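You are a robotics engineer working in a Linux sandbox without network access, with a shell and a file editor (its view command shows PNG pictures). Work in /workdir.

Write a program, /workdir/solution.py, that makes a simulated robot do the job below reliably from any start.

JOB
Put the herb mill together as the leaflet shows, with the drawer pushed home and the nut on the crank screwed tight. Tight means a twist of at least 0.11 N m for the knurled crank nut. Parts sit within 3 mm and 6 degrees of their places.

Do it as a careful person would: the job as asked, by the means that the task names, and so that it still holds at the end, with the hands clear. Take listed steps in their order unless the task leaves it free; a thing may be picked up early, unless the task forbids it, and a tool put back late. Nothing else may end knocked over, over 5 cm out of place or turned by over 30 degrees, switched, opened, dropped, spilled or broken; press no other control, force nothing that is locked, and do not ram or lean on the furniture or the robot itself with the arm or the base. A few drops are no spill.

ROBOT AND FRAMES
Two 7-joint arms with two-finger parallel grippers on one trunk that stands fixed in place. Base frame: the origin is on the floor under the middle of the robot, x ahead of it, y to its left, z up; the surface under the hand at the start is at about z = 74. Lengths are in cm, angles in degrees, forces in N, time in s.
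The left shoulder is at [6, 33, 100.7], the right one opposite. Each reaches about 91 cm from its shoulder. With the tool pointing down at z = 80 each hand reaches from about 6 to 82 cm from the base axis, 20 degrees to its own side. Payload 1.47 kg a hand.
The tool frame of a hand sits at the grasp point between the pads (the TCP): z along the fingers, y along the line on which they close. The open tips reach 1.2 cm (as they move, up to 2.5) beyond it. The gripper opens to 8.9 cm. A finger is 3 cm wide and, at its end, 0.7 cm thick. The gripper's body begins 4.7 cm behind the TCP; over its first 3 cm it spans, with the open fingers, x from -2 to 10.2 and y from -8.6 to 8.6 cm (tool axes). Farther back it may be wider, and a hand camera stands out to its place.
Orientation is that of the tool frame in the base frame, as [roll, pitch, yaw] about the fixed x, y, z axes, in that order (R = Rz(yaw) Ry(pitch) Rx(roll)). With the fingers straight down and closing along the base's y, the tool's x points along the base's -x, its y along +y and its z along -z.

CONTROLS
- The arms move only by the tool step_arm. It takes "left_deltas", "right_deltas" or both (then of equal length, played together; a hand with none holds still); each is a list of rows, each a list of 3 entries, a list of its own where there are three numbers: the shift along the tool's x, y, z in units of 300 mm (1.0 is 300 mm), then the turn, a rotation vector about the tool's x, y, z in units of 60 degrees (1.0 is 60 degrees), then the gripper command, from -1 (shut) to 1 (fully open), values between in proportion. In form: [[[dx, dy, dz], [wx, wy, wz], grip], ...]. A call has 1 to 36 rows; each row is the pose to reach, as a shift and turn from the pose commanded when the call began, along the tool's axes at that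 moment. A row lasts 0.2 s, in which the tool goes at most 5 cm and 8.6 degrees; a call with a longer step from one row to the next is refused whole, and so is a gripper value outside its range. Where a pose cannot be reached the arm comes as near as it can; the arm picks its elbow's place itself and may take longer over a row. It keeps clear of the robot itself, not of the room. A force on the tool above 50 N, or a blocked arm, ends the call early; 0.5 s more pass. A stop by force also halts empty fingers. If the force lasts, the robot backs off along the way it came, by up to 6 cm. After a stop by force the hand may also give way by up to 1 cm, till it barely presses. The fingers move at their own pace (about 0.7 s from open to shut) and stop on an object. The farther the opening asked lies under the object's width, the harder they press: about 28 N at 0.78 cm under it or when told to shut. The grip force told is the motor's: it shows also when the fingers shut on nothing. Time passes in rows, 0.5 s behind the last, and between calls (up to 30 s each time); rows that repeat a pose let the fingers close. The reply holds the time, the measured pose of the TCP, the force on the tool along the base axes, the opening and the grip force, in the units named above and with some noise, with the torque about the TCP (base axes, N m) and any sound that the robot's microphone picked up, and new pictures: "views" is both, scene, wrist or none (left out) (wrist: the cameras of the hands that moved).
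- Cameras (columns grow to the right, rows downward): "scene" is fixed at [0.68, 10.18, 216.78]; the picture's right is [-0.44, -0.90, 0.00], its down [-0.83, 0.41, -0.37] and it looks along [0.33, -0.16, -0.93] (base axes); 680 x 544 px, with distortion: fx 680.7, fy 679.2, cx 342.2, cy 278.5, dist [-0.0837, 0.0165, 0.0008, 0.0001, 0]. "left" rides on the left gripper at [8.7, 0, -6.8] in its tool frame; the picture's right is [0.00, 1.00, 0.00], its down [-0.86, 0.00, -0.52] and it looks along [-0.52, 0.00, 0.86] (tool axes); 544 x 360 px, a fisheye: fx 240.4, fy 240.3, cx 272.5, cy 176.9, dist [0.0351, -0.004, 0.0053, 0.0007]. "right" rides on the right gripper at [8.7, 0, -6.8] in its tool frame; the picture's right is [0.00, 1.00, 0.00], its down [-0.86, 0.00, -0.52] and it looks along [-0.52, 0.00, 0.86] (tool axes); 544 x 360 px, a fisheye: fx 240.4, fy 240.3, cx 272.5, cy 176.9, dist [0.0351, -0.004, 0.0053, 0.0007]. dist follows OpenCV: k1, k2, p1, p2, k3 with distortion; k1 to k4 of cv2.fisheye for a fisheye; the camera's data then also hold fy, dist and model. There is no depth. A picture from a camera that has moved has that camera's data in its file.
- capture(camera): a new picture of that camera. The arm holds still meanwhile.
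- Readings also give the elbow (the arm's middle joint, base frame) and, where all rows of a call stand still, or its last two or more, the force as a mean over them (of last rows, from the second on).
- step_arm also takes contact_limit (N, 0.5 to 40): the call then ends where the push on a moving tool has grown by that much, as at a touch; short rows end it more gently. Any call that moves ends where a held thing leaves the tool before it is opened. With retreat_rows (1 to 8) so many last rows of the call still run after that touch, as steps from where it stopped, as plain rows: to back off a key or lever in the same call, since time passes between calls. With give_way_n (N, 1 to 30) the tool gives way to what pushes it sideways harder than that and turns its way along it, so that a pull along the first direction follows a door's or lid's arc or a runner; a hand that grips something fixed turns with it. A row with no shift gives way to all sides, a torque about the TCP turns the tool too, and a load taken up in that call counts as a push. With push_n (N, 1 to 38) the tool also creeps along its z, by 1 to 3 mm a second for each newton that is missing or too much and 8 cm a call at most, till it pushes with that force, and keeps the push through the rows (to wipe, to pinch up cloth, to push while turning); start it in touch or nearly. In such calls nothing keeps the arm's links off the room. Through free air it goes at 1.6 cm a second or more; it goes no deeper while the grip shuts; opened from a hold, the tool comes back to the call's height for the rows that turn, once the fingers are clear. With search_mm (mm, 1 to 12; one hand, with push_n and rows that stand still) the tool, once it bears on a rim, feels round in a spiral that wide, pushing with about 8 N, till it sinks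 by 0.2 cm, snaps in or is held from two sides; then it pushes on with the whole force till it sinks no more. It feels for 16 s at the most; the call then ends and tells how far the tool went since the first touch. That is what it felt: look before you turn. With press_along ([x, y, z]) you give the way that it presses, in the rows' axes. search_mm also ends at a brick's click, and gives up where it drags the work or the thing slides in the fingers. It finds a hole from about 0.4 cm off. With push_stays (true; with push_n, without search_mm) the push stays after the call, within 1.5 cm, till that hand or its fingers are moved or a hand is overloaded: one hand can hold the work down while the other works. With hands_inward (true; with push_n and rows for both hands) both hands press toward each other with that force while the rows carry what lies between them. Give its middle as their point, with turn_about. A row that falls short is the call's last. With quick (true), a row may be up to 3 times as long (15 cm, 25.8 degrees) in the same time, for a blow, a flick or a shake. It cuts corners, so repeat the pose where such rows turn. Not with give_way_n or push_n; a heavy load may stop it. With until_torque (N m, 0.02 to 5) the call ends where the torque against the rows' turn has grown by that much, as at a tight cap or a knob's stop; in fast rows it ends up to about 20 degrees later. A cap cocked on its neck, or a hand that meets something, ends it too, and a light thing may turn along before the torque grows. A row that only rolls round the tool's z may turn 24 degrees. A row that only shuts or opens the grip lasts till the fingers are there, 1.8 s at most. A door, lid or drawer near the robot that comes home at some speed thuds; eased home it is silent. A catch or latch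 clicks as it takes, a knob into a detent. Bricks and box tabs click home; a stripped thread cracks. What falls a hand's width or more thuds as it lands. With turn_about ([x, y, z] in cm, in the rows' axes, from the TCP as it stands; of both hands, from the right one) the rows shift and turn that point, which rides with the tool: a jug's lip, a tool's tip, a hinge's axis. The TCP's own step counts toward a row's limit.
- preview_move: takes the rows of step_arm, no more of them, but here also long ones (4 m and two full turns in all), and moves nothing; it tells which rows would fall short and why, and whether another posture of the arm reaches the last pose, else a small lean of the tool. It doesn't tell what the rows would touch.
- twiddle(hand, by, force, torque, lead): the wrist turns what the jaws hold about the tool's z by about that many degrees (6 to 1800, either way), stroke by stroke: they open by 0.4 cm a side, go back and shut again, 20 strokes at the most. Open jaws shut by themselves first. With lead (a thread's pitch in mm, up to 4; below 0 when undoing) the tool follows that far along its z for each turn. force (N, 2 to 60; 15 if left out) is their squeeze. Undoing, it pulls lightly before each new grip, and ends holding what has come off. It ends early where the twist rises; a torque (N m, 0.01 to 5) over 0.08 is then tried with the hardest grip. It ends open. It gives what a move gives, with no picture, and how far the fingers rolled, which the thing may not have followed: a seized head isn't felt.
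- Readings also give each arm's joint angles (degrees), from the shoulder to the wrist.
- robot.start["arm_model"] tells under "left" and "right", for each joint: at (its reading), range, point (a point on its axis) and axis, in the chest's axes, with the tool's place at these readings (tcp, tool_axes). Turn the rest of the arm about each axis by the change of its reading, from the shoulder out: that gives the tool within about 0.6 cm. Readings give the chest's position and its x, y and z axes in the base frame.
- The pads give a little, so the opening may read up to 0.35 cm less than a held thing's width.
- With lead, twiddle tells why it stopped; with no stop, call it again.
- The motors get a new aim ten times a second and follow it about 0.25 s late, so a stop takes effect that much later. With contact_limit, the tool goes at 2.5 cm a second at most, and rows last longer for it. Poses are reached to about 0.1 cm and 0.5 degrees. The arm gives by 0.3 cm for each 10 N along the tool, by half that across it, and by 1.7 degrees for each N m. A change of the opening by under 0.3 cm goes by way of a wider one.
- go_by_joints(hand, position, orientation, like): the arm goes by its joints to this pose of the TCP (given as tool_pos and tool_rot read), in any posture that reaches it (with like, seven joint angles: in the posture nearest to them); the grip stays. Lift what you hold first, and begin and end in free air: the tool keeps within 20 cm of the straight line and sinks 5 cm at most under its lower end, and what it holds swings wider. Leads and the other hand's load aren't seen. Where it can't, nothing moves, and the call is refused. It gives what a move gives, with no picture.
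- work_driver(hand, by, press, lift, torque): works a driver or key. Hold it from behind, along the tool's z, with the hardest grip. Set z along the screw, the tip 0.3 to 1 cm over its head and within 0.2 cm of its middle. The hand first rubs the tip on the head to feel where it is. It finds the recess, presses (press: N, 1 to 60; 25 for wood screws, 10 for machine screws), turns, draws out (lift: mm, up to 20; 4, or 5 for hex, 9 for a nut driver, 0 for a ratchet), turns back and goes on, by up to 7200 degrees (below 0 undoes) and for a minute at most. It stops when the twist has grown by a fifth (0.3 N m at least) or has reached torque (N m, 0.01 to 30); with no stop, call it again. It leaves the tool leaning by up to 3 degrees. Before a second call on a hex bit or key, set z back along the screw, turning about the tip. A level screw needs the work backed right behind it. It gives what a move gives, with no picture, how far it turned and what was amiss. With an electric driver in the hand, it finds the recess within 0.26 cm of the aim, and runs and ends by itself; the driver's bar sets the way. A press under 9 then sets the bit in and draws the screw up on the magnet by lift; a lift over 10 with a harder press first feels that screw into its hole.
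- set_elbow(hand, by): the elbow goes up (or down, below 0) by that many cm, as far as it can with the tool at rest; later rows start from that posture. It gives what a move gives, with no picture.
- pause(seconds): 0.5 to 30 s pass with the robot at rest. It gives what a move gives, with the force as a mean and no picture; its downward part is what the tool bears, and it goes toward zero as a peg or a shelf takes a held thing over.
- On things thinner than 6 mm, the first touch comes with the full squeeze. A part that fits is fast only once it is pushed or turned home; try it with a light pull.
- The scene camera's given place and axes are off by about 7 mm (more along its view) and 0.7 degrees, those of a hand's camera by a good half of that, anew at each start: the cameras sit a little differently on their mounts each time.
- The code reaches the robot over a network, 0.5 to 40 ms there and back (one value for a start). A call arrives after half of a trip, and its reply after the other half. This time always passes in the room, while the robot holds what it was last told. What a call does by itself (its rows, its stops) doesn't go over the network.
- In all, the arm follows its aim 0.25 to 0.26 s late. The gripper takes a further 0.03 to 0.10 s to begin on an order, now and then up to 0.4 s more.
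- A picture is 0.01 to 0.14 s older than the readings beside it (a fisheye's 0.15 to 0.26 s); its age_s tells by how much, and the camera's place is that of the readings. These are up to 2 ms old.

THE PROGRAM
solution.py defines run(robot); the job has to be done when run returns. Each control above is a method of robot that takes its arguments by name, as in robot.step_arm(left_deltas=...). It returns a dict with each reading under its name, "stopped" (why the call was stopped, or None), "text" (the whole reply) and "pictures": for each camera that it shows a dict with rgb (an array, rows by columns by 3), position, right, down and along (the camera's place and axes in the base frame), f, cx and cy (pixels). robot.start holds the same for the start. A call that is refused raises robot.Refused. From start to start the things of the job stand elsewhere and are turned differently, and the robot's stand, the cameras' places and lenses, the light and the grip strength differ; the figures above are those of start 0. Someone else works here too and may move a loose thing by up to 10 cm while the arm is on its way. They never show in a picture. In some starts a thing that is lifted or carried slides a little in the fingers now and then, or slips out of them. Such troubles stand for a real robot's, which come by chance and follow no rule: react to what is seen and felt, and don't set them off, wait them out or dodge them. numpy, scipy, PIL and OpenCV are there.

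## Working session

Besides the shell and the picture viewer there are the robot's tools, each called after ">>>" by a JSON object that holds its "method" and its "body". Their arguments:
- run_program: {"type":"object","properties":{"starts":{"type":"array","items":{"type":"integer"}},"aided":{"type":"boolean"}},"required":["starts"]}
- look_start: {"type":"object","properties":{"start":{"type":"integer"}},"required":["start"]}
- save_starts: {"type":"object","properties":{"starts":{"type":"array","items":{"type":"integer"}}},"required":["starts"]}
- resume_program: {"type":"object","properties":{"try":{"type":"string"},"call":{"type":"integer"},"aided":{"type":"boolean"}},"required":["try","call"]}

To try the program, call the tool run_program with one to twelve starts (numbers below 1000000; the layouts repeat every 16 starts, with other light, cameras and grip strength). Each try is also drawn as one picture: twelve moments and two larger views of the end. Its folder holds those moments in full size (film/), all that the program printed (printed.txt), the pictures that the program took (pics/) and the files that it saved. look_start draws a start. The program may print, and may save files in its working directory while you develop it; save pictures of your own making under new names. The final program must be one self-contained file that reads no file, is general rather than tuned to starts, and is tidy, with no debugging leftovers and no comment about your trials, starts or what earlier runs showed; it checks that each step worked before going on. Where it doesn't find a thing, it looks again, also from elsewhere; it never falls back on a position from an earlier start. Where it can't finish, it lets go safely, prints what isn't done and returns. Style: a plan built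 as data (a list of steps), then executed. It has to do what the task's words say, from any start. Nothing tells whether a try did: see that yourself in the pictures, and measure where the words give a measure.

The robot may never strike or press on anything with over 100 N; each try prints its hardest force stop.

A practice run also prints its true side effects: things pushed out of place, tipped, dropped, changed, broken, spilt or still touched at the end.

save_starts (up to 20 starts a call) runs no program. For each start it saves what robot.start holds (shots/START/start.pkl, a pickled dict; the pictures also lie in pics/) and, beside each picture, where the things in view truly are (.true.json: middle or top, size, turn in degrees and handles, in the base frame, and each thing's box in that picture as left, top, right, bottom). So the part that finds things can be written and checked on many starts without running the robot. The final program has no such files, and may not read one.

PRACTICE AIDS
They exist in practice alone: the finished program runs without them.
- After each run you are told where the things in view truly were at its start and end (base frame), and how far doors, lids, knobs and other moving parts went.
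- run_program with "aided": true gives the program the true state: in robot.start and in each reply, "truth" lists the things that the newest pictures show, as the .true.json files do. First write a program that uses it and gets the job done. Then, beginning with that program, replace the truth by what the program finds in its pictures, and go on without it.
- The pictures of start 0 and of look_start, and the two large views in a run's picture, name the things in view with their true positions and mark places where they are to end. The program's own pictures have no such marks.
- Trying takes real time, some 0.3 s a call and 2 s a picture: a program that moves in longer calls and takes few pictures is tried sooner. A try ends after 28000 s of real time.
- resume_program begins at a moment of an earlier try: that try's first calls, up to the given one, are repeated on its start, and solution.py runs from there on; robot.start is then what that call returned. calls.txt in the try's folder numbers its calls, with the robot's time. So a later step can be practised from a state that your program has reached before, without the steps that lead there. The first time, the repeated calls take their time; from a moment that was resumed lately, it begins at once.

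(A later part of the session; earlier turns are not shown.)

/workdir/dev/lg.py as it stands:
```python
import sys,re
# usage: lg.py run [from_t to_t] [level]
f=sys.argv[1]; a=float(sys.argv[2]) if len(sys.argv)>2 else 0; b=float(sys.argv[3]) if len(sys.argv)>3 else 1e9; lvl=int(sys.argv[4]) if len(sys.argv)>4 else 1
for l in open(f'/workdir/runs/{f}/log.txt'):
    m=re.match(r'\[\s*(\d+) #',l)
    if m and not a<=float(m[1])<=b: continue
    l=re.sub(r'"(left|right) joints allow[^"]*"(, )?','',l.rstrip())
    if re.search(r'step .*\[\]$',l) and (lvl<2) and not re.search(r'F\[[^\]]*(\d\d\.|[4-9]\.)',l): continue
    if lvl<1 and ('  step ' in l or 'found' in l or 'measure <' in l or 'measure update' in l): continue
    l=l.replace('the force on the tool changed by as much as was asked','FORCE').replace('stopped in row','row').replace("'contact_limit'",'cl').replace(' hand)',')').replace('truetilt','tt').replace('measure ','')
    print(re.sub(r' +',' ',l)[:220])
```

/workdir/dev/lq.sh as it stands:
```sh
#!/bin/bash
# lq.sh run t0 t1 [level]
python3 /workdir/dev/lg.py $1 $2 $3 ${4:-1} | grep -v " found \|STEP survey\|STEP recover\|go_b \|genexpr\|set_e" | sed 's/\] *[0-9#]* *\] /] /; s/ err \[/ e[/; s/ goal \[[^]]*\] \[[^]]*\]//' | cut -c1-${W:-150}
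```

>>> {"method": "run_program", "body": {"starts": [112,113,114,115,116,117,118,119,120,121,122,123], "aided": true}}

```text
start 112: the simulator could not run this start; take another

start 113: the program ran to its end; ended at 751 s after 369 calls; force stops 0; side effects: none; picture: runs/020_start113/film.png
truly, at the start (base frame, cm): herb mill body middle [69.5, -0.9, 78.8], turned -131.0 degrees; powder drawer middle [64.7, 31.3, 77.0], turned -89.0 degrees; ring burr middle [76.4, 27.1, 75.8], turned -9.0 degrees; burr spindle middle [69.6, 15.9, 81.4], turned -89.0 degrees; brass hopper middle [53.6, -15.2, 76.8], turned -85.0 degrees; hopper cover middle [77.6, -32.1, 75.2], turned 82.0 degrees; mill crank middle [77.0, -20.9, 75.9], turned 91.0 degrees; knurled crank nut middle [72.1, -45.3, 75.7], turned 132.0 degrees; crank board middle [62.4, -36.0, 74.5], turned -83.0 degrees
truly, at the end (base frame, cm): herb mill body middle [57.9, -0.3, 78.8], turned -132.0 degrees; powder drawer middle [56.1, 1.2, 78.4], turned -132.0 degrees; ring burr middle [57.9, -0.3, 84.1], turned -131.0 degrees; brass hopper middle [57.9, -0.3, 87.0], turned -82.0 degrees; hopper cover middle [57.9, -0.3, 90.4], turned 178.0 degrees; mill crank middle [55.6, -3.2, 93.6], turned -129.0 degrees; knurled crank nut middle [58.0, -0.3, 93.6], turned -172.0 degrees; crank board middle [62.4, -36.0, 74.5], turned -83.0 degrees; burr board middle [64.9, 23.8, 75.5], turned -89.0 degrees
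[179] slide the drawer into the body: the drawer is no longer where it was
[751] The herb mill is put together.

start 114: the program ran to its end; ended at 1765 s after 1209 calls; force stops 0; side effects: none; picture: runs/020_start114/film.png
truly, at the start (base frame, cm): herb mill body middle [60.5, 0.1, 78.8], turned 82.0 degrees; powder drawer middle [52.9, 37.5, 77.0], turned -84.0 degrees; ring burr middle [70.5, 20.3, 75.1], turned 121.0 degrees; burr spindle middle [59.1, 22.6, 81.4], turned -84.0 degrees; brass hopper middle [62.6, -31.9, 77.6], turned -40.0 degrees; hopper cover middle [69.1, -14.9, 75.2], turned 143.0 degrees; mill crank middle [48.2, 6.0, 75.9], turned 95.0 degrees; knurled crank nut middle [37.1, -31.1, 74.9], turned -117.0 degrees; burr board middle [53.8, 30.1, 75.5], turned -84.0 degrees; crank board middle [59.7, -34.4, 74.5], turned -90.0 degrees
truly, at the end (base frame, cm): herb mill body middle [52.3, 3.1, 78.8], turned 84.0 degrees; powder drawer middle [54.6, 2.8, 78.4], turned 83.0 degrees; ring burr middle [52.2, 3.0, 84.1], turned 85.0 degrees; burr spindle middle [52.3, 3.1, 87.5], turned -11.0 degrees; brass hopper middle [52.2, 3.1, 87.0], turned -2.0 degrees; hopper cover middle [52.3, 3.1, 90.4], turned -180.0 degrees; mill crank middle [33.8, 10.9, 75.9], turned 60.0 degrees; knurled crank nut middle [37.1, -31.1, 74.9], turned -117.0 degrees; crank board middle [59.7, -34.4, 74.5], turned -90.0 degrees; burr board middle [53.7, 28.1, 75.5], turned -88.0 degrees
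[270] seat the ring burr in the notches: the ring burr is no longer where it was
[355] set the spindle through the ring: the spindle slipped out of the fingers
[555] set the spindle through the ring: the spindle does not go in
[902] put the crank on the square: the crank does not go in
[1045] put the crank on the square: the crank does not go in
[1174] put the crank on the square: the crank does not go in
[1307] put the crank on the square: the crank does not go in
[1369] put the crank on the square: the crank slipped out of the fingers
[1553] put the crank on the square: the crank does not go in
[1558] put the crank on the square: the crank slipped out of the fingers
[1699] put the crank on the square: the crank does not go in
[1759] put the crank on the square: the crank slipped out of the fingers
[1759] Not done: put the crank on the square; start the nut on its thread; screw the nut tight; turn the crank to the side; check the finished mill

start 115: the program ran to its end; ended at 671 s after 356 calls; force stops 0; side effects: none; picture: runs/020_start115/film.png
truly, at the start (base frame, cm): herb mill body middle [58.5, -1.3, 78.8], turned -86.0 degrees; powder drawer middle [67.6, 30.7, 77.0], turned -72.0 degrees; ring burr middle [44.2, 8.5, 75.1], turned -7.0 degrees; burr spindle middle [67.8, 19.7, 81.4], turned -102.0 degrees; brass hopper middle [45.6, -3.6, 76.8], turned 35.0 degrees; hopper cover middle [53.4, -38.9, 76.0], turned -113.0 degrees; mill crank middle [72.7, 3.1, 75.9], turned 97.0 degrees; knurled crank nut middle [51.1, -14.1, 74.9], turned -33.0 degrees; crank board middle [59.4, -32.6, 74.5], turned -96.0 degrees
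truly, at the end (base frame, cm): herb mill body middle [58.5, -1.3, 78.8], turned -86.0 degrees; powder drawer middle [56.2, -1.5, 78.4], turned -86.0 degrees; ring burr middle [58.5, -1.3, 84.1], turned 93.0 degrees; brass hopper middle [58.6, -1.3, 87.0], turned 85.0 degrees; hopper cover middle [58.5, -1.3, 90.4], turned -65.0 degrees; mill crank middle [59.0, -5.0, 93.6], turned -83.0 degrees; knurled crank nut middle [58.6, -1.3, 93.6], turned -123.0 degrees; crank board middle [59.4, -32.6, 74.5], turned -96.0 degrees; burr board middle [65.1, 28.5, 75.5], turned -102.0 degrees; mill leaflet middle [87.4, -24.8, 87.3], turned -87.0 degrees
[618] turn the crank to the side: the crank is not to be seen on the mill
[671] The herb mill is put together.

start 116: the simulator could not run this start; take another

start 117: the program ran to its end; ended at 808 s after 397 calls; force stops 0; side effects: none; picture: runs/020_start117/film.png
truly, at the start (base frame, cm): herb mill body middle [61.2, 15.0, 78.8], turned -101.0 degrees; powder drawer middle [69.6, 51.0, 77.0], turned -93.0 degrees; ring burr middle [74.4, 8.9, 75.1], turned 103.0 degrees; burr spindle middle [73.3, 35.3, 81.4], turned -93.0 degrees; brass hopper middle [68.4, -15.1, 77.6], turned -77.0 degrees; hopper cover middle [71.9, 0.5, 75.2], turned -5.0 degrees; mill crank middle [44.1, -0.6, 75.9], turned -5.0 degrees; knurled crank nut middle [71.1, -29.3, 75.7], turned -85.0 degrees
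truly, at the end (base frame, cm): herb mill body middle [52.0, 10.3, 78.8], turned -101.0 degrees; powder drawer middle [49.7, 10.7, 78.4], turned -101.0 degrees; ring burr middle [51.9, 10.3, 84.1], turned 80.0 degrees; brass hopper middle [52.0, 10.3, 87.0], turned -43.0 degrees; hopper cover middle [51.9, 10.3, 90.4], turned -13.0 degrees; mill crank middle [51.5, 6.6, 93.6], turned -97.0 degrees; knurled crank nut middle [51.9, 10.3, 93.6], turned -169.0 degrees; burr board middle [69.3, 43.5, 75.5], turned -93.0 degrees; crank board middle [63.2, -18.6, 74.5], turned -87.0 degrees
[229] seat the ring burr in the notches: the ring burr slipped out of the fingers
[316] seat the ring burr in the notches: the ring burr slipped out of the fingers
[808] The herb mill is put together.

start 118: the program ran to its end; ended at 681 s after 339 calls; force stops 0; side effects: none; picture: runs/020_start118/film.png
truly, at the start (base frame, cm): herb mill body middle [53.5, -3.2, 78.8], turned 51.0 degrees; powder drawer middle [59.4, 33.5, 77.0], turned -92.0 degrees; ring burr middle [70.9, 22.3, 75.7], turned -69.0 degrees; burr spindle middle [63.5, 17.8, 81.4], turned -92.0 degrees; brass hopper middle [68.2, 5.1, 76.8], turned 71.0 degrees; hopper cover middle [62.8, -28.6, 76.0], turned 179.0 degrees; mill crank middle [43.8, -30.0, 75.9], turned -47.0 degrees; knurled crank nut middle [61.9, -37.0, 75.7], turned 74.0 degrees
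truly, at the end (base frame, cm): herb mill body middle [53.5, -3.2, 78.8], turned 51.0 degrees; powder drawer middle [55.3, -4.6, 78.4], turned 51.0 degrees; ring burr middle [53.4, -3.2, 84.1], turned -128.0 degrees; brass hopper middle [53.5, -3.1, 87.0], turned 32.0 degrees; hopper cover middle [53.5, -3.2, 90.4], turned -128.0 degrees; mill crank middle [55.6, -0.1, 93.6], turned 55.0 degrees; knurled crank nut middle [53.5, -3.2, 93.6], turned 66.0 degrees; crank board middle [60.7, -29.7, 74.5], turned -91.0 degrees; burr board middle [59.3, 26.0, 75.5], turned -92.0 degrees; mill leaflet middle [88.7, -26.5, 87.3], turned -99.0 degrees
[681] The herb mill is put together.

start 119: the program ran to its end; ended at 774 s after 378 calls; force stops 0; side effects: none; picture: runs/020_start119/film.png
truly, at the start (base frame, cm): herb mill body middle [73.1, 17.4, 78.8], turned -11.0 degrees; powder drawer middle [65.5, 53.6, 77.0], turned 164.0 degrees; ring burr middle [54.1, 16.5, 75.1], turned 104.0 degrees; burr spindle middle [66.3, 36.7, 81.4], turned -107.0 degrees; brass hopper middle [67.2, -18.8, 77.6], turned -33.0 degrees; hopper cover middle [78.6, 3.8, 75.2], turned 15.0 degrees; mill crank middle [61.2, -0.7, 75.9], turned -107.0 degrees; knurled crank nut middle [73.0, -10.2, 75.7], turned 174.0 degrees; burr board middle [64.3, 45.7, 75.5], turned -107.0 degrees; crank board middle [71.0, -19.1, 74.5], turned -106.0 degrees
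truly, at the end (base frame, cm): herb mill body middle [54.1, 8.5, 78.8], turned -13.0 degrees; powder drawer middle [53.6, 6.2, 78.4], turned -13.0 degrees; ring burr middle [54.1, 8.5, 84.1], turned 168.0 degrees; brass hopper middle [54.1, 8.5, 87.0], turned 0.0 degrees; hopper cover middle [54.0, 8.5, 90.4], turned 44.0 degrees; mill crank middle [57.7, 7.9, 93.6], turned -9.0 degrees; knurled crank nut middle [54.0, 8.5, 93.6], turned -62.0 degrees; burr board middle [64.3, 45.7, 75.5], turned -107.0 degrees; crank board middle [71.0, -19.1, 74.5], turned -106.0 degrees
[246] slide the drawer into the body: the drawer is no longer where it was
[774] The herb mill is put together.

start 120: the program ran to its end; ended at 926 s after 443 calls; force stops 0; side effects: none; picture: runs/020_start120/film.png
truly, at the start (base frame, cm): herb mill body middle [42.6, 10.3, 78.8], turned -112.0 degrees; powder drawer middle [63.7, 49.7, 77.0], turned -88.0 degrees; ring burr middle [59.8, 17.5, 75.1], turned -35.0 degrees; burr spindle middle [68.8, 34.4, 81.4], turned -88.0 degrees; brass hopper middle [66.1, 5.7, 76.8], turned -76.0 degrees; hopper cover middle [56.6, -26.5, 76.0], turned -46.0 degrees; mill crank middle [41.1, -10.4, 75.9], turned -119.0 degrees; knurled crank nut middle [74.0, -7.0, 74.9], turned -76.0 degrees; crank board middle [59.1, -16.8, 74.5], turned -90.0 degrees; burr board middle [64.1, 42.2, 75.5], turned -88.0 degrees
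truly, at the end (base frame, cm): herb mill body middle [42.6, 10.3, 78.8], turned -112.0 degrees; powder drawer middle [40.5, 11.2, 78.4], turned -112.0 degrees; ring burr middle [42.6, 10.3, 84.1], turned -112.0 degrees; brass hopper middle [42.6, 10.2, 87.0], turned -98.0 degrees; hopper cover middle [42.6, 10.3, 90.4], turned 21.0 degrees; mill crank middle [41.4, 6.8, 93.6], turned -108.0 degrees; knurled crank nut middle [42.6, 10.3, 93.6], turned -179.0 degrees; burr board middle [64.1, 42.2, 75.5], turned -88.0 degrees; crank board middle [59.1, -16.8, 74.5], turned -90.0 degrees
[121] slide the drawer into the body: the drawer is no longer where it was
[302] set the spindle through the ring: the spindle slipped out of the fingers
[926] The herb mill is put together.

start 121: the program ran to its end; ended at 610 s after 313 calls; force stops 0; side effects: none; picture: runs/020_start121/film.png
truly, at the start (base frame, cm): herb mill body middle [65.8, -7.1, 78.8], turned -58.0 degrees; powder drawer middle [57.7, 32.3, 77.0], turned -152.0 degrees; ring burr middle [47.6, -6.1, 75.1], turned 21.0 degrees; burr spindle middle [64.5, 17.7, 81.4], turned -75.0 degrees; brass hopper middle [46.1, -52.1, 76.8], turned -20.0 degrees; hopper cover middle [67.0, -39.0, 76.0], turned -98.0 degrees; mill crank middle [61.2, -24.1, 76.7], turned 140.0 degrees; knurled crank nut middle [43.0, -26.8, 74.9], turned 20.0 degrees; crank board middle [62.2, -32.5, 74.5], turned -90.0 degrees; burr board middle [58.1, 24.3, 75.5], turned -75.0 degrees
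truly, at the end (base frame, cm): herb mill body middle [58.3, -2.3, 78.8], turned -61.0 degrees; powder drawer middle [56.3, -3.3, 78.4], turned -61.0 degrees; ring burr middle [58.3, -2.3, 84.1], turned 119.0 degrees; brass hopper middle [58.3, -2.3, 87.0], turned 54.0 degrees; hopper cover middle [58.3, -2.3, 90.4], turned -68.0 degrees; mill crank middle [60.4, -5.3, 93.6], turned -57.0 degrees; knurled crank nut middle [58.3, -2.2, 93.6], turned 44.0 degrees; crank board middle [62.2, -32.5, 74.5], turned -90.0 degrees; burr board middle [58.1, 24.3, 75.5], turned -75.0 degrees; mill leaflet middle [89.1, -27.9, 87.3], turned -84.0 degrees
[610] The herb mill is put together.

start 122: the program ran to its end; ended at 914 s after 340 calls; force stops 0; side effects: none; picture: runs/020_start122/film.png
truly, at the start (base frame, cm): herb mill body middle [58.2, 15.9, 78.8], turned -4.0 degrees; powder drawer middle [60.5, 48.8, 77.0], turned 148.0 degrees; ring burr middle [60.2, 34.5, 75.9], turned -68.0 degrees; burr spindle middle [67.5, 33.8, 81.4], turned -88.0 degrees; brass hopper middle [61.8, 2.7, 76.8], turned 2.0 degrees; hopper cover middle [66.1, -7.5, 76.0], turned 25.0 degrees; mill crank middle [47.3, -34.5, 75.9], turned 157.0 degrees; knurled crank nut middle [36.1, -18.5, 74.9], turned -151.0 degrees; crank board middle [60.4, -17.1, 74.5], turned -88.0 degrees
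truly, at the end (base frame, cm): herb mill body middle [51.9, 10.2, 78.8], turned -4.0 degrees; powder drawer middle [51.7, 7.9, 78.4], turned -4.0 degrees; ring burr middle [51.9, 10.1, 84.1], turned 175.0 degrees; brass hopper middle [51.9, 10.1, 87.0], turned 42.0 degrees; hopper cover middle [51.9, 10.1, 90.4], turned 22.0 degrees; mill crank middle [55.5, 10.1, 93.6], turned 0.0 degrees; knurled crank nut middle [51.8, 10.1, 93.6], turned -90.0 degrees; burr board middle [62.8, 41.6, 75.5], turned -88.0 degrees; crank board middle [60.4, -17.1, 74.5], turned -88.0 degrees
[96] slide the drawer into the body: the hopper is no longer where it was
[914] The herb mill is put together.

start 123: the program ran to its end; ended at 1361 s after 737 calls; force stops 0; side effects: none; picture: runs/020_start123/film.png
truly, at the start (base frame, cm): herb mill body middle [67.1, -8.1, 78.8], turned -110.0 degrees; powder drawer middle [56.5, 31.0, 77.0], turned -135.0 degrees; ring burr middle [48.7, 9.2, 75.7], turned 0.0 degrees; burr spindle middle [62.7, 17.2, 81.4], turned -82.0 degrees; brass hopper middle [40.2, -21.6, 76.8], turned -85.0 degrees; hopper cover middle [62.7, -38.1, 76.0], turned -6.0 degrees; mill crank middle [36.4, -30.8, 75.9], turned 7.0 degrees; knurled crank nut middle [56.2, -37.0, 75.7], turned -126.0 degrees; burr board middle [57.2, 24.6, 75.5], turned -83.0 degrees; crank board middle [62.7, -32.6, 74.5], turned -96.0 degrees
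truly, at the end (base frame, cm): herb mill body middle [56.9, -4.3, 78.8], turned -111.0 degrees; powder drawer middle [54.8, -3.4, 78.4], turned -111.0 degrees; ring burr middle [56.9, -4.3, 84.1], turned 69.0 degrees; brass hopper middle [56.9, -4.3, 87.0], turned 149.0 degrees; hopper cover middle [56.9, -4.3, 90.4], turned 27.0 degrees; mill crank middle [55.8, -7.8, 93.6], turned -108.0 degrees; knurled crank nut middle [56.9, -4.3, 93.6], turned 64.0 degrees; crank board middle [62.7, -32.6, 74.5], turned -96.0 degrees; burr board middle [57.2, 24.6, 75.5], turned -83.0 degrees
[395] set the spindle through the ring: the spindle does not go in
[463] set the spindle through the ring: the spindle slipped out of the fingers
[607] put the hopper on: the hopper slipped out of the fingers
[720] put the hopper on: the hopper slipped out of the fingers
[820] put the cover on: the cover slipped out of the fingers
[926] put the crank on the square: the crank slipped out of the fingers
[1012] put the crank on the square: the crank slipped out of the fingers
[1361] The herb mill is put together.
```

```bash
cd /workdir && W=170 dev/lq.sh 020_start114 330 905 | grep -v "home_in\|measure glance\|measure update" | head -130
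```

```text
[ 331 #146] step mount/insert {cl: 3} l [52.34 3.1 86.2 ] F[0.3, 0.5, 0.2] w4.56 ['row 6 (left): FORCE']
[ 331 #146] INSERTED ring burr [ 0.09 -0. -0.03]
[ 334 #149] check_seat ring burr 0.84 [52.32 3.16 82.99] yaw 84.0 tilt 2.8 moved [ 0.01 0.06 -0.01] e[ 0.02 0.06 -0.01 -1.03] tt 0
[ 334 #149] STEP mount spindle real 1530
[ 338 #151] update spindle 0.63 [59.06 22.6 75. ] yaw 95.8 tilt 0.0 moved [ 0.01 0. -0. ] e[-0.04 -0. 0. -0.15] tt 0
[ 344 #153] update spindle 0.74 [59.05 22.56 75. ] yaw 95.8 tilt 0.0 moved [-0.01 -0.04 -0. ] e[-0.05 -0.04 0. -0.15] tt 0
[ 351 #160] PICK spindle True left lean 0 twist 2 w 1.2 e[ 0. 0. 0.03 -0.1 ] tt 0
[ 354 #161] step mount/present {} l [52.25 2.86 98.18] F[0.6, -0.4, -0.9] w0.0 ['row 13 (left): the held thing left the tool']
[ 355 #162] set the spindle through the ring: the spindle slipped out of the fingers
[ 372 #175] SUSPECTS spindle [[74.0, -0.0, 76.0], [61.0, 5.0, 76.0], [59.0, 19.0, 76.0] [52.24 2.86 93.63] [71.2, -2.6, 75.0]
[ 409 #183] HUNT 3v r10 score 0.26 spindle 0.64 [71.12 -2.65 75.03] tilt 96 [[71.2, -2.6, 75.0], 96]
[ 409 #183] HUNT 3v r10 score 0.21 spindle 0.47 [71.27 -2.94 75.66] tilt 103 [[71.2, -2.6, 75.0], 96]
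[ 433 #191] HUNT 6v r5 score 0.35 spindle 0.68 [71.15 -2.62 74.97] tilt 96 [[71.2, -2.6, 75.0], 96]
[ 433 #191] HUNT 6v r5 score 0.22 spindle 0.50 [71.23 -2.87 75.53] tilt 102 [[71.2, -2.6, 75.0], 96]
[ 433 #191] STEP mount spindle real 1713
[ 461 #198] HUNT 3v r10 score 0.36 spindle 0.66 [71.15 -2.67 75.05] tilt 96 [[71.2, -2.6, 75.0], 96]
[ 461 #198] HUNT 3v r10 score 0.19 spindle 0.40 [71.37 -3.12 76. ] tilt 105 [[71.2, -2.6, 75.0], 96]
[ 471 #200] update spindle 0.69 [76.14 1.39 75.76] yaw -50.7 tilt 96.3 moved [ 0. -0.02 0.01] e[ 4.94 3.99 2.96 -0.72] tt 96
[ 478 #207] PICK spindle True right lean 70 twist 15 w 1.19 e[ 5.01 4.07 2.89 -0.83] tt 96
[ 483 #209] check_in_hand spindle 0.42 [52.27 3.03 85.06] yaw -141.1 tilt 0.1 moved [-0.03 0.03 0.05] e[ 0.37 -0.47 0.06 5.94] tt 18
[ 483 #209] check_in_hand spindle 0.53 [51.76 3.69 85.2 ] yaw -141.0 tilt 5.4 moved [-0.55 0.69 0.19] e[-0.14 0.19 0.2 6.03] tt 18
[ 483 #209] check_in_hand spindle 0.48 [52.09 3.18 84.56] yaw -141.0 tilt 1.0 moved [-0.21 0.19 0.05] e[ 0.19 -0.32 -0.44 6.02] tt 18
[ 483 #209] present body 0.63 [52.35 2.87 74. ] yaw 83.6 tilt 0.0 moved [ 0.05 -0.19 -0. ] e[ 0.05 -0.23 0. -0.36] tt 0
[ 487 #214] step mount/insert {cl: 3} r [53.76 1.1 92.11] F[-0.9, 1.2, 0.6] w1.19 ['row 3 (right): FORCE']
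[ 490 #217] step mount/insert {cl: 3} r [53.68 1.02 92.15] F[-0.3, -0.2, 1.2] w1.19 ['row 3 (right): FORCE']
[ 493 #221] step mount/insert {cl: 3} r [53.74 1.19 92.14] F[-0.7, 0.6, 0.3] w1.19 ['row 3 (right): FORCE']
[ 497 #226] step mount/insert {cl: 3} r [53.85 1.19 92.13] F[0.0, -1.1, 0.6] w1.19 ['row 4 (right): FORCE']
[ 500 #229] step mount/insert {cl: 3} r [53.88 0.99 92.09] F[0.1, 0.7, 0.3] w1.14 ['row 4 (right): FORCE']
[ 504 #235] step mount/insert {cl: 3} r [53.6 0.93 92.14] F[0.8, -0.1, 0.4] w1.14 ['row 3 (right): FORCE']
[ 508 #240] step mount/insert {cl: 3} r [53.57 1.16 92.18] F[1.2, 0.8, -0.1] w1.14 ['row 3 (right): FORCE']
[ 511 #243] step mount/insert {cl: 3} r [53.87 1.37 92.18] F[0.4, 0.3, 0.1] w1.14 ['row 4 (right): FORCE']
[ 514 #246] step mount/insert {cl: 3} r [53.94 1.22 92.14] F[-0.2, -0.6, 0.2] w1.14 ['row 4 (right): FORCE']
[ 518 #251] step mount/insert {cl: 3} r [54.04 0.91 92.03] F[-0.6, 0.6, 0.3] w1.14 ['row 4 (right): FORCE']
[ 523 #257] step mount/insert {cl: 3} r [53.78 0.91 92.09] F[0.6, 0.2, -1.0] w1.14 ['row 3 (right): FORCE']
[ 528 #263] step mount/insert {cl: 3} r [53.46 0.85 92.14] F[0.0, 1.3, -0.1] w1.14 ['row 4 (right): FORCE']
[ 532 #268] step mount/insert {cl: 3} r [53.4 1.07 92.19] F[0.4, 0.6, 0.3] w1.14 ['row 4 (right): FORCE']
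[ 536 #273] step mount/insert {cl: 3} r [53.49 1.47 92.22] F[-0.2, -0.3, 0.7] w1.14 ['row 3 (right): FORCE']
[ 540 #279] step mount/insert {cl: 3} r [53.87 1.54 92.19] F[0.0, -0.2, -0.5] w1.14 ['row 3 (right): FORCE']
[ 544 #284] step mount/insert {cl: 3} r [54.24 1.37 92.14] F[-1.2, -0.5, 0.7] w1.14 ['row 4 (right): FORCE']
[ 547 #287] step mount/insert {cl: 3} r [54.22 1.09 92.09] F[0.2, 0.6, 0.7] w1.14 ['row 4 (right): FORCE']
[ 551 #292] step mount/insert {cl: 3} r [54.14 0.71 91.97] F[-0.6, 1.1, 0.4] w1.14 ['row 4 (right): FORCE']
[ 554 #295] step mount/insert {cl: 3} r [53.73 0.63 92.07] F[0.5, -0.3, 0.3] w1.14 ['row 3 (right): FORCE']
[ 555 #297] set the spindle through the ring: the spindle does not go in
[ 557 #298] step recover/unload/let_go {cl: 3} r [53.7 0.53 92.07] F[0.2, -0.3, 0.0] w1.14 ['row 5 (right): FORCE']
[ 577 #313] SUSPECTS spindle [[68.0, -8.0, 76.0], [61.0, 5.0, 76.0], [53.0, -18.0, 76.0] [52.26 2.31 89.66] [68.9, -4.9, 75.0]
[ 615 #321] HUNT 3v r10 score 0.40 spindle 0.63 [68.91 -4.92 75.02] tilt 96 [[68.9, -4.9, 75.0], 96]
[ 615 #321] HUNT 3v r10 score 0.27 spindle 0.53 [68.93 -4.92 75.46] tilt 100 [[68.9, -4.9, 75.0], 96]
[ 637 #328] HUNT 6v r5 score 0.36 spindle 0.58 [68.97 -4.93 74.95] tilt 97 [[68.9, -4.9, 75.0], 96]
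[ 637 #328] HUNT 6v r5 score 0.22 spindle 0.58 [68.81 -4.92 75.45] tilt 100 [[68.9, -4.9, 75.0], 96]
[ 637 #328] STEP mount spindle real 2020
[ 665 #335] HUNT 3v r10 score 0.38 spindle 0.69 [68.88 -4.91 75. ] tilt 96 [[68.9, -4.9, 75.0], 96]
[ 665 #335] HUNT 3v r10 score 0.30 spindle 0.54 [68.94 -4.9 75.34] tilt 100 [[68.9, -4.9, 75.0], 96]
[ 682 #339] update spindle 0.69 [ 68.36 -11.27 75.63] yaw -6.1 tilt 95.6 moved [-0.03 0.06 -0.01] e[-0.54 -6.37 3.03 -0.08] tt 96
[ 689 #346] PICK spindle True left lean 70 twist -65 w 1.21 e[-0.46 -6.5 3.06 0.07] tt 96
[ 694 #348] check_in_hand spindle 0.64 [52.26 2.9 85.24] yaw -6.2 tilt 0.2 moved [-0.05 0.02 0.08] e[0.06 0. 0.04 1.82] tt 0
[ 694 #348] check_in_hand spindle 0.72 [51.91 2.08 85.24] yaw -6.3 tilt 4.0 moved [-0.4 -0.8 0.07] e[-0.29 -0.82 0.04 1.7 ] tt 0
[ 694 #348] check_in_hand spindle 0.44 [52.01 2.35 84.49] yaw -6.2 tilt 2.6 moved [-0.3 -0.54 -0.17] e[-0.19 -0.55 -0.71 1.83] tt 0
[ 694 #348] present body 0.53 [52.07 2.81 74. ] yaw 83.1 tilt 0.0 moved [-0.28 -0.06 -0. ] e[-0.23 -0.29 0. -0.9 ] tt 0
[ 699 #353] step mount/insert {cl: 3} l [51.26 0.75 91.68] F[0.5, -0.2, -0.8] w1.17 ['row 5 (left): FORCE']
[ 701 #356] step mount/insert {cl: 3} l [51.36 0.64 91.59] F[0.3, 0.2, -2.0] w1.17 ['row 4 (left): FORCE']
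[ 705 #361] step mount/insert {cl: 3} l [51.28 0.64 91.8 ] F[0.0, -0.3, -0.1] w1.17 ['row 3 (left): FORCE']
[ 710 #367] step mount/insert {cl: 3} l [51.14 0.69 91.96] F[0.1, -0.3, 0.7] w1.17 ['row 3 (left): FORCE']
[ 715 #372] step mount/insert {cl: 3} l [51.23 0.87 90.13] F[0.1, 0.9, -2.0] w1.19 ['row 11 (left): FORCE']
[ 715 #372] INSERTED spindle [0.06 0.14 0.35]
[ 718 #375] check_seat spindle 0.76 [52.2 2.9 81.09] yaw -6.8 tilt 2.5 moved [0.1 0.03 0.09] e[-0.1 -0.2 0.09 4.24] tt 0
[ 718 #375] check_seat spindle 0.67 [52.2 2.91 81. ] yaw -6.8 tilt 3.4 moved [-0. 0.01 0. ] e[-0.1 -0.19 0. 4.22] tt 0
[ 718 #375] STEP mount hopper real 2127
[ 727 #379] update hopper 0.96 [ 62.54 -31.87 74.8 ] yaw -0.0 tilt 0.0 moved [-0.02 -0.03 0. ] e[-0.06 0.03 0. 0. ] tt 0
[ 730 #381] update hopper 0.78 [ 62.57 -31.89 74.8 ] yaw 0.0 tilt 0.0 moved [ 0.03 -0.02 -0. ] e[-0.03 0.01 -0. -0. ] tt 0
[ 737 #387] PICK hopper True right lean 0 twist -1 w 5.95 e[ 0.08 0. -0.01 0. ] tt 0
[ 742 #389] check_in_hand hopper 0.65 [52.05 2.93 86.85] yaw 37.9 tilt 0.8 moved [-0.03 -0.01 -0.01] e[ 0.05 0.03 0.05 -0. ] tt 0
[ 742 #389] check_in_hand hopper 0.71 [52.04 2.93 86.95] yaw 37.9 tilt 0.3 moved [-0.03 -0.01 0.09] e[0.04 0.03 0.15 0. ] tt 0
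[ 742 #389] check_in_hand hopper 0.49 [52. 2.88 86.65] yaw 37.9 tilt 0.4 moved [-0.08 -0.05 0.29] e[-0. -0.02 -0.15 0. ] tt 0
[ 742 #389] present body 0.66 [52.17 2.96 74. ] yaw 83.0 tilt 0.0 moved [ 0.1 0.16 -0. ] e[-0.13 -0.14 0. -0.99] tt 0
[ 745 #391] step mount/insert {cl: 3} r [52.17 2.96 89.48] F[0.3, -0.6, 0.6] w5.95 ['row 8 (right): FORCE']
[ 745 #391] INSERTED hopper [ 0.02 -0.02 -0.03]
[ 747 #394] check_seat hopper 0.79 [52.28 2.97 84.3 ] yaw 37.9 tilt 0.6 moved [0.09 0.01 0.1 ] e[ 0.08 0.07 0.1 -0. ] tt 0
[ 747 #394] check_seat spindle 0.54 [52.3 3.06 81. ] yaw -6.9 tilt 2.7 moved [-0. -0. 0.] e[ 0. -0.04 0. 4.08] tt 0
[ 747 #394] STEP mount cover real 2172
[ 751 #396] update cover 0.91 [ 69.07 -14.89 74. ] yaw 0.0 tilt 0.0 moved [-0.05 -0.06 0. ] e[-0.03 0.01 0. 0. ] tt 0
[ 754 #398] update cover 0.89 [ 69.09 -14.86 74. ] yaw 0.0 tilt 0.0 moved [0.02 0.02 0. ] e[-0.01 0.04 0. 0. ] tt 0
[ 761 #405] PICK cover True right lean 0 twist -1 w 2.55 e[-0.07 -0.06 -0.06 -0. ] tt 0
[ 764 #407] check_in_hand cover 0.76 [52.28 3.16 95.79] yaw 38.1 tilt 0.3 moved [0.03 0. 0.05] e[-0.02 -0.04 -0.01 -0. ] tt 0
[ 764 #407] check_in_hand cover 0.78 [52.3 3.2 95.85] yaw 38.1 tilt 0.2 moved [0.05 0.04 0.11] e[ 0. -0. 0.05 0. ] tt 0
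[ 764 #407] check_in_hand cover 0.40 [52.29 3.18 95.14] yaw 38.1 tilt 1.9 moved [ 0.04 0.02 -0.1 ] e[-0.01 -0.02 -0.66 -0. ] tt 0
[ 764 #407] present body 0.83 [52.29 3.07 74. ] yaw 84.0 tilt 0.0 moved [0.12 0.11 0. ] e[-0.01 -0.03 0. 0.04] tt 0
[ 768 #410] step mount/insert {cl: 3} r [52.83 3.58 97.62] F[0.0, -1.0, -0.3] w2.55 ['row 4 (right): FORCE']
[ 771 #414] step mount/insert {cl: 3} r [52.99 3.57 97.62] F[-1.3, -0.4, -0.7] w2.55 ['row 4 (right): FORCE']
[ 775 #419] step mount/insert {cl: 3} r [53. 3.4 97.63] F[0.1, -0.3, -0.3] w2.55 ['row 4 (right): FORCE']
[ 778 #422] step mount/insert {cl: 3} r [52.78 3.48 97.6 ] F[-0.4, 0.1, 0.0] w2.55 ['row 3 (right): FORCE']
[ 781 #426] step mount/insert {cl: 3} r [52.82 3.63 97.59] F[-0.5, -0.9, -0.5] w2.55 ['row 4 (right): FORCE']
[ 785 #431] step mount/insert {cl: 3} r [53.09 3.71 97.6 ] F[-0.1, 0.0, -0.1] w2.55 ['row 3 (right): FORCE']
[ 788 #434] step mount/insert {cl: 3} r [53.19 3.47 97.62] F[0.1, 0.5, 0.4] w2.55 ['row 4 (right): FORCE']
[ 790 #437] step mount/insert {cl: 3} r [52.91 3.16 97.61] F[-0.6, 0.3, 0.5] w2.55 ['row 3 (right): FORCE']
[ 798 #443] INSERTED cover [-0.24 0.01 -0.72]
[ 801 #446] step mount/insert {cl: 3} r [52.24 3.2 92.99] F[-0.4, -0.3, 1.0] w2.55 ['row 7 (right): FORCE']
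[ 801 #446] INSERTED cover [0.08 0.11 0. ]
[ 803 #449] check_seat cover 0.77 [52.25 3.08 89.27] yaw 39.0 tilt 0.1 moved [-0.04 -0.06 0.07] e[-0.05 -0.02 0.07 0. ] tt 0
[ 803 #449] check_seat spindle 0.43 [52.42 3.17 81. ] yaw -5.9 tilt 2.9 moved [-0. -0. -0.] e[ 0.12 0.07 -0. 5.12] tt 0
[ 803 #449] STEP mount crank real 2275
[ 807 #451] update crank 0.81 [ 29.55 -19. 74. ] yaw 59.4 tilt 0.0 moved [-0.04 -0.04 -0. ] e[-0.1 -0.1 0. -0.6] tt 0
[ 818 #454] update crank 0.79 [ 29.68 -18.87 74. ] yaw 59.8 tilt 0.0 moved [ 0.13 0.13 -0. ] e[ 0.03 0.03 0. -0.24] tt 0
[ 825 #461] PICK crank True left lean 0 twist -55 w 2.19 e[ 0.01 -0.03 -0.04 0.8 ] tt 0
[ 830 #463] check_in_hand crank 0.73 [52.23 3.06 95.87] yaw 174.0 tilt 0.2 moved [-0.11 -0.01 0.04] e[-0.15 -0.06 -0.03 -0.02] tt 0
[ 830 #463] check_in_hand crank 0.74 [52.19 3.06 95.84] yaw 174.0 tilt 0.2 moved [-0.15 -0.01 0.01] e[-0.19 -0.05 -0.06 -0.02] tt 0
[ 830 #463] check_in_hand crank 0.57 [52.4 3.03 95.43] yaw 173.9 tilt 5.9 moved [ 0.06 -0.03 0.1 ] e[ 0.02 -0.08 -0.47 -0.08] tt 0
[ 830 #463] present body 0.78 [52.22 3.11 74. ] yaw 84.2 tilt 0.0 moved [-0.07 0.04 0. ] e[-0.08 0.01 0. 0.2 ] tt 0
[ 833 #466] step mount/insert {cl: 3} l [52.85 3.68 96.53] F[-0.3, 0.5, -0.7] w2.19 ['row 4 (left): FORCE']
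[ 836 #469] step mount/insert {cl: 3} l [52.72 3.71 96.51] F[0.2, 1.0, 0.5] w2.19 ['row 4 (left): FORCE']
[ 840 #475] step mount/insert {cl: 3} l [52.95 3.84 96.52] F[-0.2, 0.8, -0.6] w2.19 ['row 4 (left): FORCE']
[ 845 #480] step mount/insert {cl: 3} l [53.1 3.63 96.52] F[0.5, -0.4, 0.7] w2.19 ['row 4 (left): FORCE']
[ 850 #486] step mount/insert {cl: 3} l [52.82 3.53 96.52] F[-0.6, -1.3, 0.6] w2.19 ['row 4 (left): FORCE']
[ 852 #489] step mount/insert {cl: 3} l [52.65 3.68 96.52] F[-0.3, 1.1, 0.6] w2.19 ['row 4 (left): FORCE']
[ 855 #492] step mount/insert {cl: 3} l [52.75 3.98 96.52] F[0.2, -0.6, 0.1] w2.19 ['row 4 (left): FORCE']
[ 858 #495] step mount/insert {cl: 3} l [52.97 3.86 96.53] F[0.0, -0.3, -0.1] w2.19 ['row 4 (left): FORCE']
[ 861 #498] step mount/insert {cl: 3} l [53.14 3.68 96.52] F[0.1, 0.9, 0.2] w2.19 ['row 4 (left): FORCE']
[ 863 #501] step mount/insert {cl: 3} l [52.96 3.42 96.58] F[-0.7, -0.4, 0.3] w2.19 ['row 4 (left): FORCE']
[ 867 #505] step mount/insert {cl: 3} l [52.71 3.46 96.6 ] F[0.8, 0.7, 0.6] w2.19 ['row 4 (left): FORCE']
[ 872 #511] step mount/insert {cl: 3} l [52.45 3.67 96.57] F[-0.9, 1.3, 0.7] w2.19 ['row 3 (left): FORCE']
[ 876 #517] step mount/insert {cl: 3} l [52.63 4.04 96.59] F[-0.3, 0.0, -0.1] w2.19 ['row 4 (left): FORCE']
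[ 881 #522] step mount/insert {cl: 3} l [53. 4.12 96.6 ] F[-0.6, 0.2, -0.5] w2.19 ['row 4 (left): FORCE']
[ 885 #528] step mount/insert {cl: 3} l [53.25 4.03 96.59] F[-0.8, 0.6, 0.2] w2.19 ['row 3 (left): FORCE']
[ 889 #532] step mount/insert {cl: 3} l [53.35 3.54 96.61] F[0.5, -0.1, 0.6] w2.19 ['row 4 (left): FORCE']
[ 893 #538] step mount/insert {cl: 3} l [53.15 3.4 96.6 ] F[0.0, -0.1, 0.0] w2.19 ['row 3 (left): FORCE']
[ 897 #543] step mount/insert {cl: 3} l [52.86 3.21 96.58] F[-0.4, -0.4, 0.4] w2.19 ['row 3 (left): FORCE']
[ 901 #547] step mount/insert {cl: 3} l [52.49 3.32 96.52] F[-0.4, 0.0, -1.0] w2.19 ['row 4 (left): FORCE']
[ 902 #549] put the crank on the square: the crank does not go in
[ 902 #549] PUT crank [35.62 -6.73 74. ] 0
```

View /workdir/runs/020_start114/film.png

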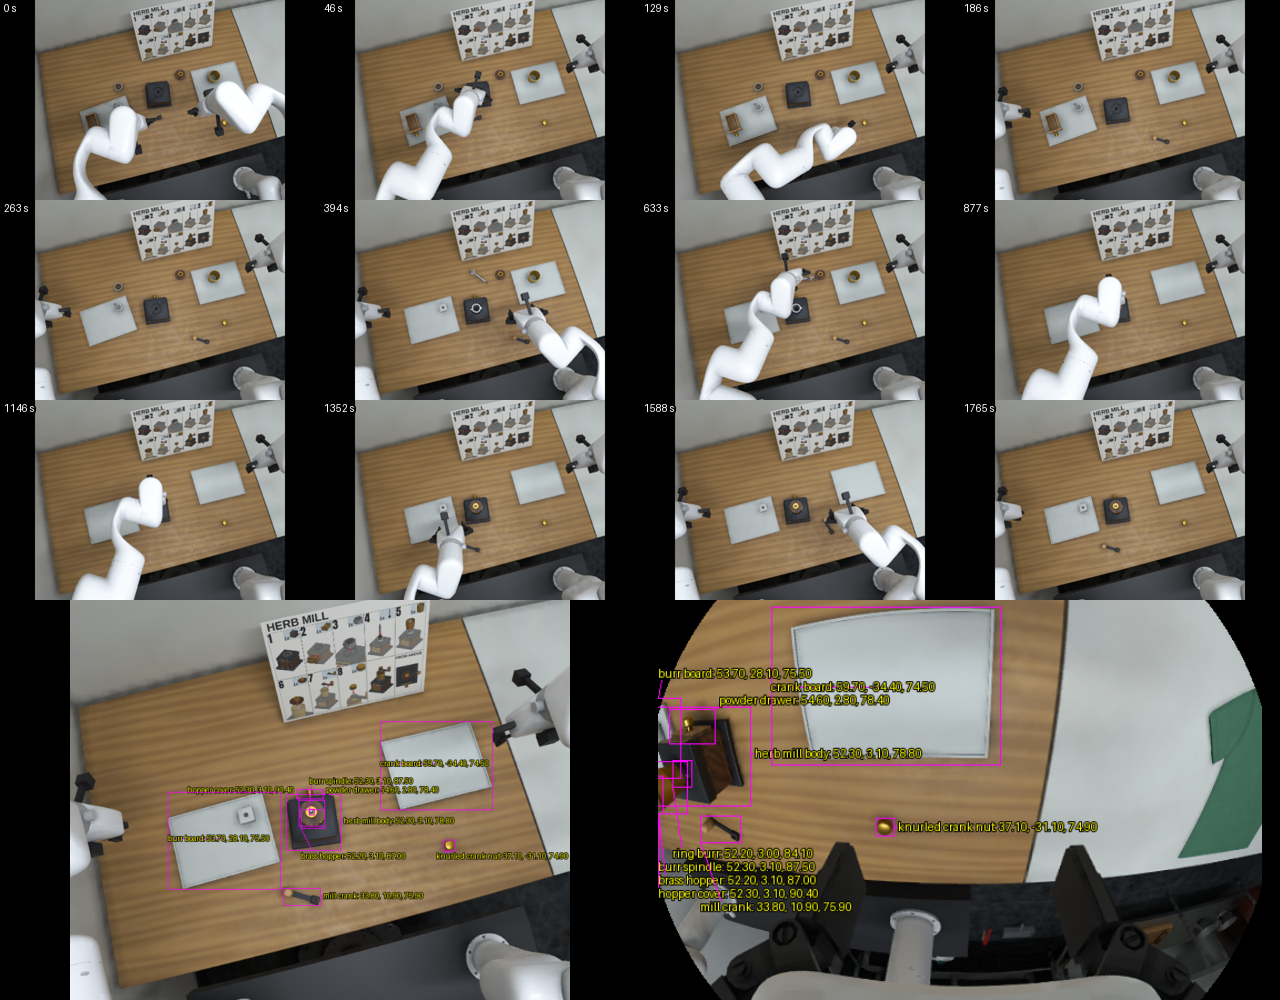

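```bash
cd /workdir && for f in runs/01[5-9]*/log.txt runs/020*/log.txt; do echo -n "$(basename $(dirname $f)): "; grep "measure check_seat spindle" $f | sed -E 's/.*spindle ([0-9.]+) .*tilt ([0-9.]+) moved.*truetilt ([0-9]+)/\1 t\2 T\3 |/' | tr '\n' ' '; echo; done | grep "|"
```

```text
015_start0: 0.58 t2.0 T0 | 
015_start12: 0.72 t1.1 T0 | 0.69 t0.6 T0 | 0.69 t0.7 T0 | 0.63 t1.2 T0 | 0.65 t0.7 T0 | 0.62 t0.3 T0 | 
015_start3: 0.73 t1.4 T0 | 0.63 t0.9 T0 | 0.63 t0.9 T0 | 0.73 t0.4 T0 | 0.60 t0.5 T0 | 0.57 t0.3 T1 | 
015_start8: 0.62 t1.2 T0 | 0.62 t1.2 T0 | 0.56 t0.9 T0 | 0.50 t0.4 T0 | 0.58 t1.1 T1 | 
016_start101: 0.72 t1.5 T0 | 0.72 t0.2 T0 | 0.68 t0.4 T0 | 0.67 t0.2 T0 | 0.78 t0.7 T1 | 
016_start103: 0.67 t1.2 T0 | 0.65 t0.4 T0 | 0.57 t0.7 T0 | 0.63 t0.5 T0 | 0.39 t1.7 T1 | 
016_start107: 0.69 t1.4 T0 | 0.66 t0.3 T0 | 0.68 t0.4 T0 | 0.61 t1.1 T0 | 0.69 t0.4 T1 | 
016_start110: 0.76 t1.4 T0 | 0.72 t0.3 T0 | 0.60 t0.4 T0 | 0.59 t0.6 T0 | 0.66 t1.2 T1 | 
016_start97: 0.72 t1.0 T0 | 0.69 t0.3 T0 | 0.68 t0.6 T0 | 0.66 t0.2 T0 | 0.74 t0.5 T1 | 
016_start98: 0.66 t1.3 T0 | 0.65 t0.3 T0 | 0.65 t0.3 T0 | 0.64 t0.3 T0 | 0.66 t0.3 T1 | 
019_start12: 0.68 t1.0 T0 | 0.69 t0.3 T0 | 0.56 t0.1 T0 | 0.64 t0.5 T1 | 
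019_start3: 0.74 t1.5 T0 | 0.70 t0.2 T0 | 0.60 t1.4 T0 | 0.65 t0.3 T0 | 0.64 t0.7 T1 | 
019_start9: 0.70 t1.2 T0 | 0.67 t0.1 T0 | 0.60 t0.3 T0 | 0.56 t0.4 T0 | 0.70 t0.6 T0 | 
020_start113: 0.69 t1.1 T0 | 0.70 t0.4 T0 | 0.68 t1.0 T0 | 0.67 t0.5 T0 | 0.69 t0.9 T1 | 
020_start114: 0.76 t2.5 T0 | 0.67 t3.4 T0 | 0.54 t2.7 T0 | 0.43 t2.9 T0 | 
020_start115: 0.68 t1.5 T0 | 0.66 t0.3 T0 | 0.67 t0.4 T0 | 0.64 t0.5 T0 | 0.66 t0.5 T1 | 
020_start117: 0.69 t1.4 T0 | 0.68 t0.3 T0 | 0.67 t0.4 T0 | 0.65 t0.1 T0 | 0.71 t0.7 T1 | 
020_start118: 0.62 t0.6 T0 | 0.60 t0.6 T0 | 0.55 t0.7 T0 | 0.66 t0.7 T0 | 0.70 t0.6 T1 | 
020_start119: 0.71 t1.4 T0 | 0.69 t0.2 T0 | 0.57 t0.2 T0 | 0.65 t0.4 T0 | 0.63 t1.5 T1 | 
020_start120: 0.63 t0.6 T0 | 0.61 t0.6 T0 | 0.59 t1.2 T0 | 0.63 t1.3 T0 | 0.52 t1.2 T1 | 
020_start121: 0.65 t1.2 T0 | 0.63 t0.4 T0 | 0.66 t0.3 T0 | 0.62 t0.2 T0 | 0.71 t0.7 T1 | 
020_start122: 0.56 t1.4 T0 | 0.54 t0.5 T0 | 0.62 t0.5 T0 | 0.62 t0.6 T0 | 0.67 t1.2 T1 | 
020_start123: 0.66 t2.3 T0 | 0.66 t2.4 T0 | 0.46 t1.9 T0 | 0.56 t1.0 T0 | 0.57 t1.0 T1 | 
```

```bash
cd /workdir && W=175 dev/lq.sh 020_start123 300 500 | grep -v "home_in\|update\|step mount/insert" | head -40; echo ----; W=175 dev/lq.sh 020_start115 560 680 | grep -v "home_in" | head -60
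```

```text
[ 307 #133] PICK spindle True left lean 0 twist -7 w 1.2 e[ 0.03 0.05 -0.06 -0.9 ] tt 0
[ 310 #135] check_in_hand spindle 0.32 [56.83 -4.52 85.05] yaw 68.5 tilt 1.2 moved [-0.01 -0.2 -0.01] e[-0.07 -0.12 1.95 -4.47] tt 3
[ 310 #135] check_in_hand spindle 0.40 [57.37 -4.99 84.99] yaw 68.3 tilt 5.1 moved [ 0.53 -0.67 -0.06] e[ 0.47 -0.59 1.89 -4.66] tt 3
[ 310 #135] check_in_hand spindle 0.40 [57.14 -4.72 84.71] yaw 68.4 tilt 1.8 moved [ 0.3 -0.4 0.15] e[ 0.24 -0.32 1.61 -4.58] tt 3
[ 310 #135] present body 0.77 [56.85 -4.29 74. ] yaw -111.6 tilt 0.0 moved [-0.04 -0.04 -0. ] e[-0.05 0.01 0. -0.57] tt 0
[ 395 #234] set the spindle through the ring: the spindle does not go in
[ 395 #234] PUT spindle [62.71 17.25 75. ] 0
[ 398 #236] check_in_hand spindle 0.38 [62.84 17.31 79.05] yaw 97.0 tilt 0.4 moved [ 0.07 -0.03 -0.01] e[ 0.04 -0.09 1.75 -0.03] tt 3
[ 398 #236] check_in_hand spindle 0.39 [63.26 17.12 78.96] yaw 97.0 tilt 2.8 moved [ 0.49 -0.22 -0.1 ] e[ 0.46 -0.28 1.66 -0.03] tt 3
[ 398 #236] check_in_hand spindle 0.52 [63.55 16.9 78.22] yaw 96.9 tilt 7.1 moved [ 0.78 -0.43 -0.34] e[ 0.75 -0.5 0.92 -0.08] tt 3
[ 404 #241] step unload/put_down/insert {cl: 3} l [63.21 17.09 88.05] F[-0.2, -1.1, 0.8] w1.15 ['row 10 (left): FORCE']
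[ 404 #241] INSERTED spindle [ 0.02 -0.07 0.79]
[ 423 #256] STEP mount spindle real 1732
[ 460 #268] PICK spindle True left lean 0 twist -7 w 1.21 e[-0.02 -0.01 -0.06 1.3 ] tt 0
[ 462 #269] step mount/present {} l [58.59 2.57 96.96] F[-1.4, -1.7, 0.7] w0.0 ['row 10 (left): the held thing left the tool']
[ 463 #270] set the spindle through the ring: the spindle slipped out of the fingers
[ 480 #283] SUSPECTS spindle [[62.0, 8.0, 76.0], [56.0, -10.0, 76.0], [44.0, -21.0, 76.0] [58.57 2.56 92.41] [62.3, 6.2, 75.6]
----
[ 563 #305] STEP turn_crank real 1928
[ 574 #308] find_crank crank 0.55 [58.48 -1.34 91.73] yaw 127.8 tilt 3.3 moved [-0.14 -0.13 -0.01] e[-0. -0.03 0.03 -0.18] tt 0
[ 574 #308] find_crank nut 0.73 [58.43 -1.32 92.66] yaw 0.0 tilt 0.0 moved [-0.08 0.06 -0.02] e[-0.07 -0.02 -0.04 0. ] tt 0
[ 599 #320] find_crank crank 0.54 [58.39 -1.34 91.74] yaw -41.2 tilt 3.5 moved [-0.09 -0. 0. ] e[-0.16 -0.02 0.04 0.8 ] tt 0
[ 599 #320] find_crank nut 0.77 [58.48 -1.35 92.64] yaw 0.0 tilt 0.0 moved [ 0.05 -0.03 -0.03] e[-0.02 -0.05 -0.06 0. ] tt 0
[ 618 #332] find_crank crank 0.29 [58.7 -1.28 91.74] yaw -87.5 tilt 5.2 moved [0.31 0.06 0.01] e[ 0.15 0.05 0.04 -4.49] tt 0
[ 618 #332] turn the crank to the side: the crank is not to be seen on the mill
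[ 639 #346] STEP turn_crank real 2047
[ 652 #350] find_crank crank 0.70 [58.57 -1.41 91.73] yaw -82.8 tilt 3.0 moved [ 0.18 -0.07 -0. ] e[ 0.02 -0.08 0.03 0.18] tt 0
[ 652 #350] find_crank nut 0.76 [58.54 -1.37 92.61] yaw 0.0 tilt 0.0 moved [ 0.06 -0.01 -0.02] e[-0.06 -0.07 -0.09 0. ] tt 0
[ 652 #350] STEP inspect real 2060
[ 666 #355] inspect hopper 0.76 [58.53 -1.33 84.21] yaw -85.7 tilt 3.0 moved [-0. 0.02 0.01] e[-0.07 -0.03 0.01 0. ] tt 0
[ 666 #355] inspect cover 0.71 [58.51 -1.31 89.22] yaw -85.7 tilt 1.0 moved [-0.01 0.04 0.02] e[ 0.01 -0.01 0.02 0. ] tt 0
[ 666 #355] inspect crank 0.59 [58.47 -1.29 91.75] yaw -82.4 tilt 0.7 moved [-0.06 0.07 0. ] e[-0.08 0.04 0.05 0.56] tt 0
[ 666 #355] inspect nut 0.79 [58.51 -1.36 92.7 ] yaw -85.7 tilt 1.9 moved [-0.02 -0. 0.02] e[-0.09 -0.06 0. -0. ] tt 0
[ 671 #356] The herb mill is put together.
[ 671 #356] end
```

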